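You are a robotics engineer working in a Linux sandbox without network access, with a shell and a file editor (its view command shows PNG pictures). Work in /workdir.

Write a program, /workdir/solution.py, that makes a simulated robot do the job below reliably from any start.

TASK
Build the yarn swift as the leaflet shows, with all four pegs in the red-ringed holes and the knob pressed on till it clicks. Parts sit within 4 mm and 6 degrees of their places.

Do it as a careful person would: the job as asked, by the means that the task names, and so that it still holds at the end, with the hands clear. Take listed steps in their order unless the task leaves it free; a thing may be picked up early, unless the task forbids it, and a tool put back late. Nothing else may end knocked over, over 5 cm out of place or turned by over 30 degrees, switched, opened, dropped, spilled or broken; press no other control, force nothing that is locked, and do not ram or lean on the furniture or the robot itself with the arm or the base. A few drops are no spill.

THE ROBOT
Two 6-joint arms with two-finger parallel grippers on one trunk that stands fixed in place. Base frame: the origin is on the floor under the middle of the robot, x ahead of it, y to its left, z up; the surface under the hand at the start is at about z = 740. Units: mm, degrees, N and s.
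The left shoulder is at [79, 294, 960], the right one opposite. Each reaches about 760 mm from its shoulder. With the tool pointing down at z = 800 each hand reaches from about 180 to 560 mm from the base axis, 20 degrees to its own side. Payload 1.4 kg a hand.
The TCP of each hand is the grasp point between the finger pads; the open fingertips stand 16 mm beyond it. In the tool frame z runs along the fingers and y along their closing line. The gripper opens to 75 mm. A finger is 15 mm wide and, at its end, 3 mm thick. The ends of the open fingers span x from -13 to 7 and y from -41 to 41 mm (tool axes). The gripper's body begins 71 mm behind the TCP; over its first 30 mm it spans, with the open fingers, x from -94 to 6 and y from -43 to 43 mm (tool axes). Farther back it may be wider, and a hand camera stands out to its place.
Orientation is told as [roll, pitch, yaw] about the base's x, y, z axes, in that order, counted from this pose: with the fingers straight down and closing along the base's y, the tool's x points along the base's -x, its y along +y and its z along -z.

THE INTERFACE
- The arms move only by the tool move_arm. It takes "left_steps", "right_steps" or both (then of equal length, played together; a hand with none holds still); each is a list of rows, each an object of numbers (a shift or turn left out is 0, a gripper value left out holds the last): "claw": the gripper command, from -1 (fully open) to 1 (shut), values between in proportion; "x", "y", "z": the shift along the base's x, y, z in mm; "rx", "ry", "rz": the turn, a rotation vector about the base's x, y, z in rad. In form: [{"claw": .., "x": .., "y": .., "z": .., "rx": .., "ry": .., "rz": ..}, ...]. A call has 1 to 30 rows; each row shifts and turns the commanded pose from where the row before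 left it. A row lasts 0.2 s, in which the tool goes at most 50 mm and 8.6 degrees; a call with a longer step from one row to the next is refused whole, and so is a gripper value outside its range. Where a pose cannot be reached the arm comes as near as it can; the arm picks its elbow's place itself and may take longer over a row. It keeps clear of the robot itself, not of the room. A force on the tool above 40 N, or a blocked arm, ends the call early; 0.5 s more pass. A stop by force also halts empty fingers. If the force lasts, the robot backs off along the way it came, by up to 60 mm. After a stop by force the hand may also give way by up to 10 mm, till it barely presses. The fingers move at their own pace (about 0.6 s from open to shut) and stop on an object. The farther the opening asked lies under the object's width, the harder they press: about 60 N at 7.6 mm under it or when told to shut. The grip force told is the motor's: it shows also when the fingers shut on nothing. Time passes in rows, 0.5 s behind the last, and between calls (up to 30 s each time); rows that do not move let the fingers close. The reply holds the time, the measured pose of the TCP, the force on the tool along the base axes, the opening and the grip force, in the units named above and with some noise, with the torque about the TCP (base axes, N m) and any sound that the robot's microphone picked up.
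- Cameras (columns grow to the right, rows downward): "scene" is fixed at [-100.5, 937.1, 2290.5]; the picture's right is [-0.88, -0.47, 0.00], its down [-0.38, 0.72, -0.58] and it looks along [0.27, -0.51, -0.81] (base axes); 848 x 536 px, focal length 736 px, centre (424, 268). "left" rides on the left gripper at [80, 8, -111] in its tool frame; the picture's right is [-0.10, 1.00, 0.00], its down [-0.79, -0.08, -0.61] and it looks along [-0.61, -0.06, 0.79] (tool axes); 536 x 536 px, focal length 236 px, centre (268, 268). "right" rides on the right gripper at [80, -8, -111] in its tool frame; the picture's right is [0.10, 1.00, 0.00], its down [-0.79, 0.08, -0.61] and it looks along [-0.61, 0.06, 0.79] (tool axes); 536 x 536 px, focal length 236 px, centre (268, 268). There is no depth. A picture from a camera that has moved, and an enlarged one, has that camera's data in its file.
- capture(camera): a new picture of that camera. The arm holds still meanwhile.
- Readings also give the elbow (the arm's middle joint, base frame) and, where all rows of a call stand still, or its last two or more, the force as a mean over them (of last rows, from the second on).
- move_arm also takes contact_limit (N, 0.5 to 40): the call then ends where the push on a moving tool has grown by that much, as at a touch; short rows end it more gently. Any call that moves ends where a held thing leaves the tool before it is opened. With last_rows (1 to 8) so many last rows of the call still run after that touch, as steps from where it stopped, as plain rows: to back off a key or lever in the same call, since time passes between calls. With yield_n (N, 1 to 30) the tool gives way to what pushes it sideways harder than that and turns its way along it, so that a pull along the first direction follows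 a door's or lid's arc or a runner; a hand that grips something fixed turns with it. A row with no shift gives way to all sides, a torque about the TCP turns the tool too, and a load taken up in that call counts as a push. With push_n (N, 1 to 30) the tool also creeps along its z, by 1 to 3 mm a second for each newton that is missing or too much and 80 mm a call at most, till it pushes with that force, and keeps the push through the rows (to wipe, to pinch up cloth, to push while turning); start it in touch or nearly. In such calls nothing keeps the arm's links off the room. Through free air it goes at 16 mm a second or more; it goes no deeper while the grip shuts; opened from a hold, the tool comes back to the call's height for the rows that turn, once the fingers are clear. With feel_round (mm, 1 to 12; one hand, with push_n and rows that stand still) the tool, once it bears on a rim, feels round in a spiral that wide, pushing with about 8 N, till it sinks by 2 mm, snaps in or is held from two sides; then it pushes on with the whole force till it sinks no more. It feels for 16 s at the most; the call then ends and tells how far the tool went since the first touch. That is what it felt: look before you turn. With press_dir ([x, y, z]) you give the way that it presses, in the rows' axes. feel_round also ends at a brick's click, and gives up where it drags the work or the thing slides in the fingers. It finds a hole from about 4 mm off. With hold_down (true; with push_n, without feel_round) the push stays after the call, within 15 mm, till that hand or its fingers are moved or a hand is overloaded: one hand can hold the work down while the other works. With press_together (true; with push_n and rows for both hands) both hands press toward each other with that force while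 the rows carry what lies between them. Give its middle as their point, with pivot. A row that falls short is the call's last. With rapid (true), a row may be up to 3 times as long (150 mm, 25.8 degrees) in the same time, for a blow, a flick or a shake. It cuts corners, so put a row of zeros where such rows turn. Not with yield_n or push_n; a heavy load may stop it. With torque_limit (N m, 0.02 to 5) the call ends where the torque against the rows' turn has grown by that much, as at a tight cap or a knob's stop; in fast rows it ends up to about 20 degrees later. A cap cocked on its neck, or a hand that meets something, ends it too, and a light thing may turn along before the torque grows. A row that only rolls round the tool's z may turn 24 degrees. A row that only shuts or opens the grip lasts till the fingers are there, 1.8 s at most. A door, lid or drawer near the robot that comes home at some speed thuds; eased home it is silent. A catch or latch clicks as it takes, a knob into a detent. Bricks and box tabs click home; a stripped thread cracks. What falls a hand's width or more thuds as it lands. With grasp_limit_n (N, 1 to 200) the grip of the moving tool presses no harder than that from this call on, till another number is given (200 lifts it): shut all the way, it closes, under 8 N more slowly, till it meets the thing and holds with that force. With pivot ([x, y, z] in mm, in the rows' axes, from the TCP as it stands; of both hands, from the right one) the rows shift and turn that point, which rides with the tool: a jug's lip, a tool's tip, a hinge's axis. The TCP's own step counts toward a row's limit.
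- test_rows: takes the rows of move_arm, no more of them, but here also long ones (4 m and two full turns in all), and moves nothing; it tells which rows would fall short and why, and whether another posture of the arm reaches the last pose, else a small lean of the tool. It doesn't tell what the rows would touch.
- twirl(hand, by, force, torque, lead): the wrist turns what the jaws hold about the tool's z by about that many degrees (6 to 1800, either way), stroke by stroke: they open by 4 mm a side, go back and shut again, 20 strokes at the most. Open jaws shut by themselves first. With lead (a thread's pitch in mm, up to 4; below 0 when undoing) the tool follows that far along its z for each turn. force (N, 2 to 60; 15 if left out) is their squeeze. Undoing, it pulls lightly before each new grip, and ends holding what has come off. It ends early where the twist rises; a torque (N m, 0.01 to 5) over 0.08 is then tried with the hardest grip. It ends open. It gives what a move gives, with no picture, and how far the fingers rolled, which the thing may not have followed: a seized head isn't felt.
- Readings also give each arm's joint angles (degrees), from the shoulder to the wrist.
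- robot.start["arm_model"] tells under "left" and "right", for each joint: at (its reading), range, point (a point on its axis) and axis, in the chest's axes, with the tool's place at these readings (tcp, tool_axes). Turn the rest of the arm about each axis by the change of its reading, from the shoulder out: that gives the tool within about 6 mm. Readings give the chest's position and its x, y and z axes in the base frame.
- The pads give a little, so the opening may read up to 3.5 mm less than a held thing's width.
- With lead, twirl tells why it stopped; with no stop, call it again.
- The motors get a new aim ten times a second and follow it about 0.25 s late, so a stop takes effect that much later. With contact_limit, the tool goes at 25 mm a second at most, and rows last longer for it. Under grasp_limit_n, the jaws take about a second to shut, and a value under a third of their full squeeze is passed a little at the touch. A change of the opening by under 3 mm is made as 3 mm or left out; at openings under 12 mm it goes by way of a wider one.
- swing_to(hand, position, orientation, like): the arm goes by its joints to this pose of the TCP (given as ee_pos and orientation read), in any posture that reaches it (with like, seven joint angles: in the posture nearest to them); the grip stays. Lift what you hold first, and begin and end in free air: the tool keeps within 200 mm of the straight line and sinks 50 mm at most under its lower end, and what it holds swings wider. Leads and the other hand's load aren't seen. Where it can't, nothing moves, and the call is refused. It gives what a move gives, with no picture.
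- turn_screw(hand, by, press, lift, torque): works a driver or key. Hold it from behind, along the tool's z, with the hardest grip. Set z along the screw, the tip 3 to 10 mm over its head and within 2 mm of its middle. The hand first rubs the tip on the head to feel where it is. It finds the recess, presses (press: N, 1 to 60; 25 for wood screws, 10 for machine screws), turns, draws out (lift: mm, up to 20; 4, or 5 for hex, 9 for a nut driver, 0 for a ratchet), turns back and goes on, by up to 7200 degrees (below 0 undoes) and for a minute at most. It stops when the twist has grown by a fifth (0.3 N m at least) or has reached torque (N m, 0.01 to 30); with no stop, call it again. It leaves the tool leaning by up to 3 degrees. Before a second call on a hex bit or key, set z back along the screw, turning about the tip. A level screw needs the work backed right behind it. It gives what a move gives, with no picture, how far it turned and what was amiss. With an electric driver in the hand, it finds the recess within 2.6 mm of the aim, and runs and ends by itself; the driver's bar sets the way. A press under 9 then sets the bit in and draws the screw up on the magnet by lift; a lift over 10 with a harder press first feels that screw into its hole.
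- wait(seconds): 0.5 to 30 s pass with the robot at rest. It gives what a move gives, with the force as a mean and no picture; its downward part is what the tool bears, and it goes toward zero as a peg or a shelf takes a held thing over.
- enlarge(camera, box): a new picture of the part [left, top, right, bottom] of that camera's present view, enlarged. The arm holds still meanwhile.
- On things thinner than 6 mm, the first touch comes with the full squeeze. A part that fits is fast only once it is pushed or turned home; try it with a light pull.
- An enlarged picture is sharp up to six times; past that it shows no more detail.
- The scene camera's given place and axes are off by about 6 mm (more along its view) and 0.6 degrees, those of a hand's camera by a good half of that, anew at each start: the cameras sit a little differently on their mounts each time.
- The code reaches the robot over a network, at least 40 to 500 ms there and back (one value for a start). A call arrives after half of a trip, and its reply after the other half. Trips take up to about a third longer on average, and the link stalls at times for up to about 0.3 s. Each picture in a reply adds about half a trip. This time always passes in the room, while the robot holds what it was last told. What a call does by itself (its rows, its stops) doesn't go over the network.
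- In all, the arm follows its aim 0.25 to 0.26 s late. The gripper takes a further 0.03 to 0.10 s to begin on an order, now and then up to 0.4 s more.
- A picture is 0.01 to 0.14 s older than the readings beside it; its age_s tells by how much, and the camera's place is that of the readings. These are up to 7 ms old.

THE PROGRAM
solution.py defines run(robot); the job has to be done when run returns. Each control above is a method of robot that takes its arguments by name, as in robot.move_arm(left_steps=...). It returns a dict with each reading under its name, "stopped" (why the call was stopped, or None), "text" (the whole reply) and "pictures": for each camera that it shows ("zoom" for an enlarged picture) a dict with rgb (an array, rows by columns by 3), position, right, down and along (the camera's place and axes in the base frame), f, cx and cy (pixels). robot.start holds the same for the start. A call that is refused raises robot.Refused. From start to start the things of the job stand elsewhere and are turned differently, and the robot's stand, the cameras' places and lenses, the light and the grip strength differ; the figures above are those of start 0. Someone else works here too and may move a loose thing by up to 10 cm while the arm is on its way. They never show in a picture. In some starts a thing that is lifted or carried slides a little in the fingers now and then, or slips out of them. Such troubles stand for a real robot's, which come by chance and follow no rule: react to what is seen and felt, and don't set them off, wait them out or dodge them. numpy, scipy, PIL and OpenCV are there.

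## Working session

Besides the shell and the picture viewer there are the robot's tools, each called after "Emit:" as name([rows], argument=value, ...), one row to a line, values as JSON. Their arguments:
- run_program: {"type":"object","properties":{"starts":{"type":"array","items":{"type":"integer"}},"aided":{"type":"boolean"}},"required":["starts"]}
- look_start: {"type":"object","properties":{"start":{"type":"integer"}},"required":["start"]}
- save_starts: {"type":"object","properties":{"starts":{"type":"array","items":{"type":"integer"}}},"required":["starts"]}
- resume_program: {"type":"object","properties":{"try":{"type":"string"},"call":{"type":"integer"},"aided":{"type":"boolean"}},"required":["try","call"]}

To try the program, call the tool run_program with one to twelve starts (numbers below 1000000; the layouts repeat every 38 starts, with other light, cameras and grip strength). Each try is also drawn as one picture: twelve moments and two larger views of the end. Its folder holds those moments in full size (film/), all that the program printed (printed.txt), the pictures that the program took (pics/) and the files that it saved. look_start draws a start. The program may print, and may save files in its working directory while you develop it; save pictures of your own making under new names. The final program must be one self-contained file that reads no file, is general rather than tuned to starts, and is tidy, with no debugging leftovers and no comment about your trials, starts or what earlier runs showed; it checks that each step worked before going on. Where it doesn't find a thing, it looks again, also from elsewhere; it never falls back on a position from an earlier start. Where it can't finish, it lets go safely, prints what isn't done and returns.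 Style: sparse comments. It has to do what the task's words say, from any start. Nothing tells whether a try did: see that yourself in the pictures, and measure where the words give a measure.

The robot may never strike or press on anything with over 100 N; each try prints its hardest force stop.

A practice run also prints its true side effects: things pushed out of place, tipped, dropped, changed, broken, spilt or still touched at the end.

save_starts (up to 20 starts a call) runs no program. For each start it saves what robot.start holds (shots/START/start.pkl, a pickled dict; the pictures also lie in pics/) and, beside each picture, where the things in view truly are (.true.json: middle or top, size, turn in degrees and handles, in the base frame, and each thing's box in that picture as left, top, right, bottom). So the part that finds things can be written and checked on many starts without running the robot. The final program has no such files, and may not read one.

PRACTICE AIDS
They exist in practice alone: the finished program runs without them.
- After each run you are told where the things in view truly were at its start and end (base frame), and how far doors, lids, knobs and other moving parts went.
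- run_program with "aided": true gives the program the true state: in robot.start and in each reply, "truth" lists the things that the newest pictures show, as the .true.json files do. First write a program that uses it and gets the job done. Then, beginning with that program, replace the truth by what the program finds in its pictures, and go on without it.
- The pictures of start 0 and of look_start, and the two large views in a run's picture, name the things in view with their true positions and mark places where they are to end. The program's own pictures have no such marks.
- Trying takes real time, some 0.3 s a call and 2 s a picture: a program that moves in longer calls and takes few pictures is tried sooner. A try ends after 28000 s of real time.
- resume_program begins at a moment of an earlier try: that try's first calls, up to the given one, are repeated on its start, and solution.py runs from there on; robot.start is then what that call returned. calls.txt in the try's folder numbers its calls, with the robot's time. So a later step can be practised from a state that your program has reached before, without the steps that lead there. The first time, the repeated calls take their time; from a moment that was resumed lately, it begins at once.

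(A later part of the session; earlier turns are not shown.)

Emit:
run_program(starts=[22,6,23,4,8,11,13,17])

```text
start 22: the program ran to its end; ended at 902 s after 534 calls; force stops 0; side effects: none; picture: runs/017_start22/film.png
truly, at the start (base frame, mm): lower swift foot middle [528.0, -120.0, 758.0], turned -174.0 degrees; upper swift foot middle [603.0, 178.0, 758.0], turned -84.0 degrees; swift spindle middle [504.0, -324.0, 795.0], turned -90.0 degrees; swift riser middle [596.0, 369.0, 761.0], turned -4.0 degrees; bearing ring middle [469.0, 34.0, 750.0], turned -162.0 degrees; lower swift arm middle [355.0, 224.0, 755.0], turned -90.0 degrees; upper swift arm middle [354.0, -252.0, 755.0], turned -90.0 degrees; swift peg middle [504.0, -224.0, 805.0], turned -90.0 degrees; swift peg middle [504.0, -274.0, 805.0], turned -90.0 degrees; swift peg middle [504.0, -374.0, 805.0], turned -90.0 degrees; swift peg middle [504.0, -424.0, 805.0], turned -90.0 degrees; swift knob middle [517.0, 450.0, 757.0], turned 90.0 degrees; blue project board middle [484.0, -14.0, 743.0], turned -90.0 degrees; peg block middle [504.0, -324.0, 756.0], turned -90.0 degrees
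truly, at the end (base frame, mm): lower swift foot middle [440.0, -69.0, 758.0], turned -70.0 degrees; upper swift foot middle [440.0, -68.0, 758.0], turned 20.0 degrees; swift riser middle [440.0, -68.0, 785.0], turned -32.0 degrees; lower swift arm middle [441.0, -68.0, 817.0], turned -25.0 degrees; upper swift arm middle [441.0, -68.0, 817.0], turned -115.0 degrees; swift peg middle [507.0, 73.0, 865.0], turned -40.0 degrees; swift peg middle [581.0, -132.0, 865.0], turned -54.0 degrees; swift peg middle [300.0, -4.0, 865.0], turned -54.0 degrees; swift peg middle [375.0, -208.0, 865.0], turned -100.0 degrees; swift knob middle [440.0, -68.0, 840.0], turned 81.0 degrees; peg block middle [502.0, -325.0, 756.0], turned -90.0 degrees
The swift is built.
calls 535 time 902.1 cpu 87

start 6: the program ran to its end; ended at 830 s after 490 calls; force stops 0; side effects: none; picture: runs/017_start6/film.png
truly, at the start (base frame, mm): lower swift foot middle [537.0, 183.0, 758.0], turned 110.0 degrees; upper swift foot middle [362.0, 549.0, 758.0], turned 89.0 degrees; swift spindle middle [455.0, -164.0, 795.0], turned -90.0 degrees; swift riser middle [547.0, 507.0, 761.0], turned 79.0 degrees; bearing ring middle [501.0, 383.0, 750.0], turned 46.0 degrees; lower swift arm middle [300.0, 383.0, 755.0], turned -90.0 degrees; upper swift arm middle [317.0, -192.0, 755.0], turned -102.0 degrees; swift peg middle [454.0, -64.0, 805.0], turned -90.0 degrees; swift peg middle [454.0, -114.0, 805.0], turned -90.0 degrees; swift peg middle [455.0, -214.0, 805.0], turned -90.0 degrees; swift peg middle [456.0, -264.0, 805.0], turned -90.0 degrees; swift knob middle [358.0, 103.0, 757.0], turned 17.0 degrees; blue project board middle [432.0, 146.0, 743.0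], turned -90.0 degrees; peg block middle [455.0, -164.0, 756.0], turned -90.0 degrees; swift leaflet middle [759.0, 134.0, 873.0], turned -83.0 degrees
truly, at the end (base frame, mm): lower swift foot middle [414.0, 102.0, 758.0], turned 82.0 degrees; upper swift foot middle [415.0, 102.0, 758.0], turned -8.0 degrees; swift riser middle [414.0, 103.0, 785.0], turned -43.0 degrees; lower swift arm middle [414.0, 103.0, 817.0], turned 127.0 degrees; upper swift arm middle [414.0, 103.0, 817.0], turned -143.0 degrees; swift peg middle [537.0, 196.0, 865.0], turned -158.0 degrees; swift peg middle [320.0, 226.0, 865.0], turned -68.0 degrees; swift peg middle [507.0, -21.0, 865.0], turned -36.0 degrees; swift peg middle [289.0, 10.0, 865.0], turned -38.0 degrees; swift knob middle [414.0, 103.0, 840.0], turned 8.0 degrees
The swift is built.
calls 491 time 829.9 cpu 73

start 23: the program ran to its end; ended at 888 s after 497 calls; force stops 0; side effects: none; picture: runs/017_start23/film.png
truly, at the start (base frame, mm): lower swift foot middle [424.0, -111.0, 758.0], turned 18.0 degrees; upper swift foot middle [317.0, 409.0, 758.0], turned -94.0 degrees; swift spindle middle [401.0, -330.0, 795.0], turned -90.0 degrees; swift riser middle [387.0, 275.0, 761.0], turned -171.0 degrees; bearing ring middle [478.0, 266.0, 750.0], turned 151.0 degrees; lower swift arm middle [205.0, 301.0, 755.0], turned -93.0 degrees; upper swift arm middle [231.0, -167.0, 755.0], turned 90.0 degrees; swift peg middle [401.0, -230.0, 805.0], turned -90.0 degrees; swift peg middle [401.0, -280.0, 805.0], turned -90.0 degrees; swift peg middle [401.0, -380.0, 805.0], turned -90.0 degrees; swift peg middle [401.0, -430.0, 805.0], turned -90.0 degrees; swift knob middle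 [274.0, 185.0, 757.0], turned 150.0 degrees; peg block middle [401.0, -330.0, 756.0], turned -90.0 degrees; blue project board middle [381.0, -20.0, 743.0], turned -90.0 degrees
truly, at the end (base frame, mm): lower swift foot middle [380.0, -23.0, 758.0], turned 23.0 degrees; upper swift foot middle [380.0, -23.0, 758.0], turned -67.0 degrees; swift riser middle [380.0, -23.0, 785.0], turned 136.0 degrees; lower swift arm middle [379.0, -23.0, 817.0], turned 67.0 degrees; upper swift arm middle [379.0, -23.0, 817.0], turned -23.0 degrees; swift peg middle [441.0, 119.0, 865.0], turned -23.0 degrees; swift peg middle [522.0, -82.0, 865.0], turned -23.0 degrees; swift peg middle [236.0, 37.0, 864.0], turned -37.0 degrees; swift peg middle [317.0, -165.0, 865.0], turned -54.0 degrees; swift knob middle [379.0, -23.0, 840.0], turned 173.0 degrees; peg block middle [401.0, -329.0, 756.0], turned -90.0 degrees
The swift is built.
calls 498 time 887.5 cpu 80

start 4: the program ran to its end; ended at 940 s after 477 calls; force stops 0; side effects: none; picture: runs/017_start4/film.png
truly, at the start (base frame, mm): lower swift foot middle [569.0, -6.0, 758.0], turned -46.0 degrees; upper swift foot middle [424.0, 321.0, 758.0], turned -90.0 degrees; swift spindle middle [503.0, -298.0, 795.0], turned -90.0 degrees; swift riser middle [589.0, 392.0, 761.0], turned 77.0 degrees; bearing ring middle [601.0, 236.0, 750.0], turned -38.0 degrees; lower swift arm middle [349.0, 249.0, 755.0], turned -90.0 degrees; upper swift arm middle [378.0, -341.0, 755.0], turned 107.0 degrees; swift peg middle [502.0, -198.0, 805.0], turned -90.0 degrees; swift peg middle [503.0, -248.0, 805.0], turned -90.0 degrees; swift peg middle [503.0, -348.0, 805.0], turned -90.0 degrees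; swift peg middle [504.0, -398.0, 805.0], turned -90.0 degrees; swift knob middle [520.0, 310.0, 757.0], turned -93.0 degrees; blue project board middle [481.0, 11.0, 743.0], turned -90.0 degrees; peg block middle [503.0, -298.0, 756.0], turned -90.0 degrees
truly, at the end (base frame, mm): lower swift foot middle [446.0, -31.0, 758.0], turned -65.0 degrees; upper swift foot middle [446.0, -31.0, 758.0], turned 25.0 degrees; swift riser middle [446.0, -30.0, 785.0], turned 100.0 degrees; lower swift arm middle [446.0, -31.0, 817.0], turned -18.0 degrees; upper swift arm middle [446.0, -31.0, 817.0], turned -109.0 degrees; swift peg middle [496.0, 115.0, 865.0], turned -35.0 degrees; swift peg middle [593.0, -80.0, 865.0], turned -48.0 degrees; swift peg middle [298.0, 18.0, 865.0], turned -64.0 degrees; swift peg middle [396.0, -178.0, 864.0], turned -64.0 degrees; swift knob middle [446.0, -30.0, 840.0], turned -159.0 degrees; peg block middle [503.0, -298.0, 756.0], turned -90.0 degrees
The swift is built.
calls 478 time 939.6 cpu 82

start 8: the program ran to its end; ended at 3576 s after 2094 calls; force stops 0; side effects: none; picture: runs/017_start8/film.png
truly, at the start (base frame, mm): lower swift foot middle [521.0, 174.0, 758.0], turned -91.0 degrees; upper swift foot middle [498.0, 425.0, 758.0], turned -165.0 degrees; swift spindle middle [451.0, -180.0, 795.0], turned -90.0 degrees; swift riser middle [520.0, 533.0, 761.0], turned -37.0 degrees; bearing ring middle [413.0, 199.0, 750.0], turned -172.0 degrees; lower swift arm middle [301.0, 368.0, 755.0], turned -90.0 degrees; upper swift arm middle [344.0, -177.0, 755.0], turned 102.0 degrees; swift peg middle [451.0, -80.0, 805.0], turned -90.0 degrees; swift peg middle [451.0, -130.0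, 805.0], turned -90.0 degrees; swift peg middle [451.0, -230.0, 805.0], turned -90.0 degrees; swift peg middle [451.0, -280.0, 805.0], turned -90.0 degrees; swift knob middle [440.0, 582.0, 757.0], turned -44.0 degrees; blue project board middle [431.0, 130.0, 743.0], turned -90.0 degrees; peg block middle [451.0, -180.0, 756.0], turned -90.0 degrees
truly, at the end (base frame, mm): lower swift foot middle [445.0, 86.0, 758.0], turned -120.0 degrees; upper swift foot middle [446.0, 86.0, 758.0], turned 150.0 degrees; swift spindle middle [446.0, 85.0, 795.0], turned -39.0 degrees; swift riser middle [446.0, 85.0, 785.0], turned 53.0 degrees; lower swift arm middle [447.0, 84.0, 817.0], turned 107.0 degrees; upper swift arm middle [447.0, 84.0, 817.0], turned -164.0 degrees; swift peg middle [597.0, 127.0, 865.0], turned -149.0 degrees; swift peg middle [401.0, 232.0, 865.0], turned -57.0 degrees; swift peg middle [493.0, -64.0, 865.0], turned -88.0 degrees; swift peg middle [299.0, 41.0, 865.0], turned -89.0 degrees; swift knob middle [378.0, 408.0, 757.0], turned -17.0 degrees; peg block middle [450.0, -178.0, 756.0], turned -90.0 degrees
Trouble: the knob does not go in
Trouble: the knob does not go in
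Trouble: the knob does not go in
Trouble: the knob does not go in
Trouble: the knob does not go in
Trouble: the knob does not go in
Trouble: the knob does not go in
Trouble: the knob does not go in
Trouble: the knob does not go in
Trouble: the knob does not go in
Trouble: the knob does not go in
Trouble: the knob does not go in
Not done: knob
calls 2095 time 3575.6 cpu 200

start 11: the program ran to its end; ended at 762 s after 449 calls; force stops 0; side effects: none; picture: runs/017_start11/film.png
truly, at the start (base frame, mm): lower swift foot middle [352.0, 103.0, 758.0], turned -74.0 degrees; upper swift foot middle [361.0, 378.0, 758.0], turned -83.0 degrees; swift spindle middle [401.0, -330.0, 795.0], turned -90.0 degrees; swift riser middle [473.0, 342.0, 761.0], turned 131.0 degrees; bearing ring middle [448.0, 458.0, 750.0], turned 94.0 degrees; lower swift arm middle [251.0, 218.0, 755.0], turned -90.0 degrees; upper swift arm middle [282.0, -363.0, 755.0], turned 101.0 degrees; swift peg middle [401.0, -230.0, 805.0], turned -90.0 degrees; swift peg middle [401.0, -280.0, 805.0], turned -90.0 degrees; swift peg middle [401.0, -380.0, 805.0], turned -90.0 degrees; swift peg middle [401.0, -430.0, 805.0], turned -90.0 degrees; swift knob middle [476.0, 63.0, 757.0], turned 168.0 degrees; blue project board middle [381.0, -20.0, 743.0], turned -90.0 degrees; peg block middle [401.0, -330.0, 756.0], turned -90.0 degrees
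truly, at the end (base frame, mm): lower swift foot middle [397.0, -57.0, 758.0], turned -65.0 degrees; upper swift foot middle [397.0, -57.0, 758.0], turned -155.0 degrees; swift riser middle [397.0, -57.0, 785.0], turned 129.0 degrees; lower swift arm middle [397.0, -57.0, 817.0], turned -19.0 degrees; upper swift arm middle [397.0, -57.0, 817.0], turned -110.0 degrees; swift peg middle [542.0, -109.0, 865.0], turned -34.0 degrees; swift peg middle [251.0, -6.0, 865.0], turned -50.0 degrees; swift peg middle [344.0, -203.0, 865.0], turned -50.0 degrees; swift knob middle [397.0, -57.0, 840.0], turned -166.0 degrees; peg block middle [400.0, -330.0, 756.0], turned -90.0 degrees
The swift is built.
calls 450 time 762.0 cpu 71

start 13: the program ran to its end; ended at 738 s after 434 calls; force stops 0; side effects: none; picture: runs/017_start13/film.png
truly, at the start (base frame, mm): lower swift foot middle [572.0, -182.0, 758.0], turned -95.0 degrees; upper swift foot middle [470.0, 511.0, 757.0], turned 120.0 degrees; swift spindle middle [452.0, -272.0, 795.0], turned -90.0 degrees; swift riser middle [564.0, 307.0, 761.0], turned -74.0 degrees; bearing ring middle [365.0, 67.0, 750.0], turned 85.0 degrees; lower swift arm middle [300.0, 276.0, 755.0], turned -90.0 degrees; upper swift arm middle [302.0, -200.0, 755.0], turned -90.0 degrees; swift peg middle [452.0, -172.0, 805.0], turned -90.0 degrees; swift peg middle [452.0, -222.0, 805.0], turned -90.0 degrees; swift peg middle [452.0, -322.0, 805.0], turned -90.0 degrees; swift peg middle [452.0, -372.0, 805.0], turned -90.0 degrees; swift knob middle [581.0, 384.0, 757.0], turned -106.0 degrees; peg block middle [452.0, -272.0, 756.0], turned -90.0 degrees; blue project board middle [431.0, 38.0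, 743.0], turned -90.0 degrees
truly, at the end (base frame, mm): lower swift foot middle [450.0, -6.0, 758.0], turned -105.0 degrees; upper swift foot middle [450.0, -5.0, 758.0], turned 165.0 degrees; swift riser middle [451.0, -5.0, 785.0], turned 152.0 degrees; lower swift arm middle [451.0, -4.0, 817.0], turned -60.0 degrees; upper swift arm middle [451.0, -5.0, 817.0], turned -150.0 degrees; swift peg middle [584.0, 73.0, 865.0], turned -90.0 degrees; swift peg middle [373.0, 129.0, 865.0], turned -44.0 degrees; swift peg middle [529.0, -138.0, 865.0], turned -14.0 degrees; swift peg middle [318.0, -83.0, 865.0], turned -30.0 degrees; swift knob middle [451.0, -5.0, 840.0], turned 149.0 degrees; peg block middle [451.0, -270.0, 756.0], turned -90.0 degrees
The swift is built.
calls 435 time 738.2 cpu 71

start 17: the program ran to its end; ended at 295 s after 144 calls; force stops 25, the hardest at 40 N; side effects: sw spindle is still touched; picture: runs/017_start17/film.png
truly, at the start (base frame, mm): lower swift foot middle [499.0, -97.0, 758.0], turned -113.0 degrees; upper swift foot middle [427.0, 213.0, 758.0], turned -90.0 degrees; swift spindle middle [506.0, -407.0, 795.0], turned -90.0 degrees; swift riser middle [543.0, 191.0, 761.0], turned -12.0 degrees; bearing ring middle [624.0, 62.0, 750.0], turned -31.0 degrees; lower swift arm middle [333.0, 127.0, 755.0], turned -88.0 degrees; upper swift arm middle [356.0, -336.0, 755.0], turned -90.0 degrees; swift peg middle [506.0, -307.0, 805.0], turned -90.0 degrees; swift peg middle [506.0, -357.0, 805.0], turned -90.0 degrees; swift peg middle [507.0, -457.0, 805.0], turned -90.0 degrees; swift peg middle [507.0, -507.0, 805.0], turned -90.0 degrees; swift knob middle [600.0, 187.0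, 757.0], turned -169.0 degrees; blue project board middle [484.0, -97.0, 743.0], turned -90.0 degrees; peg block middle [506.0, -407.0, 756.0], turned -90.0 degrees
truly, at the end (base frame, mm): lower swift foot middle [477.0, -64.0, 758.0], turned -130.0 degrees; upper swift foot middle [477.0, -64.0, 758.0], turned -40.0 degrees; swift spindle middle [556.0, -420.0, 810.0], turned -91.0 degrees; swift riser middle [543.0, 191.0, 761.0], turned -12.0 degrees; bearing ring middle [624.0, 62.0, 750.0], turned -31.0 degrees; lower swift arm middle [333.0, 127.0, 755.0], turned -88.0 degrees; upper swift arm middle [356.0, -336.0, 755.0], turned -90.0 degrees; swift peg middle [505.0, -307.0, 805.0], turned -90.0 degrees; swift peg middle [506.0, -357.0, 805.0], turned -90.0 degrees; swift peg middle [506.0, -457.0, 805.0], turned -90.0 degrees; swift peg middle [507.0, -507.0, 805.0], turned -90.0 degrees; swift knob middle [600.0, 187.0, 757.0], turned -169.0 degrees; peg block middle [506.0, -407.0, 756.0], turned -90.0 degrees; blue project board middle [484.0, -97.0, 743.0], turned -90.0 degrees
uble: the right arm stopped short: stopped in row 5 (right hand): the force on the tool passed its limit at 40 N (the readings are from after the stop); the commanded pose is now the measured one
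Trouble: the right arm stopped short: stopped in row 5 (right hand): the force on the tool passed its limit at 40 N (the readings are from after the stop); the commanded pose is now the measured one
Trouble: the right arm stopped short: stopped in row 5 (right hand): the force on the tool passed its limit at 40 N (the readings are from after the stop); the commanded pose is now the measured one
Trouble: the right arm stopped short: stopped in row 5 (right hand): the force on the tool passed its limit at 40 N (the readings are from after the stop); the commanded pose is now the measured one
Trouble: the right arm stopped short: stopped in row 5 (right hand): the force on the tool passed its limit at 40 N (the readings are from after the stop); the commanded pose is now the measured one
Trouble: the right arm stopped short: stopped in row 5 (right hand): the force on the tool passed its limit at 40 N (the readings are from after the stop); the commanded pose is now the measured one
Trouble: the right arm stopped short: stopped in row 6 (right hand): the force on the tool passed its limit at 40 N (the readings are from after the stop); the commanded pose is now the measured one
Trouble: the right arm stopped short: stopped in row 5 (right hand): the force on the tool passed its limit at 40 N (the readings are from after the stop); the commanded pose is now the measured one
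Trouble: the right arm stopped short: stopped in row 5 (right hand): the force on the tool passed its limit at 40 N (the readings are from after the stop); the commanded pose is now the measured one
Trouble: the right arm stopped short: stopped in row 5 (right hand): the force on the tool passed its limit at 40 N (the readings are from after the stop); the commanded pose is now the measured one
Trouble: the right arm stopped short: stopped in row 5 (right hand): the force on the tool passed its limit at 40 N (the readings are from after the stop); the commanded pose is now the measured one
Trouble: the right arm stopped short: stopped in row 5 (right hand): the force on the tool passed its limit at 40 N (the readings are from after the stop); the commanded pose is now the measured one
Not done: spindle, riser, ring, lower arm, upper arm, peg 1, peg 2, peg 3, peg 4, knob
calls 145 time 294.6 cpu 44
```

```bash
cd /workdir && wc -l src/*.py && cat build.sh && ls runs | tail -20
```

```text
    93 src/10_geom.py
   155 src/20_kin.py
   120 src/30_grid.py
   194 src/40_shapes.py
   107 src/45_find.py
   265 src/50_arm.py
   339 src/60_plan.py
   244 src/70_hands.py
   296 src/80_fit.py
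   195 src/85_job.py
     8 src/90_run.py
  2016 total
#!/bin/bash
# build.sh [experiment file]
cd /workdir
if [ -n "$1" ]; then cat src/[0-8]*.py dev_rec.py $1 > solution.py; else cat src/*.py > solution.py; fi
python -c "import ast;ast.parse(open('solution.py').read())" && wc -l solution.py
015_start0
015_start3
015_start7
015_start9
016_start1
016_start16
016_start2
016_start22
016_start23
016_start5
016_start6
016_start9
017_start11
017_start13
017_start17
017_start22
017_start23
017_start4
017_start6
017_start8
```

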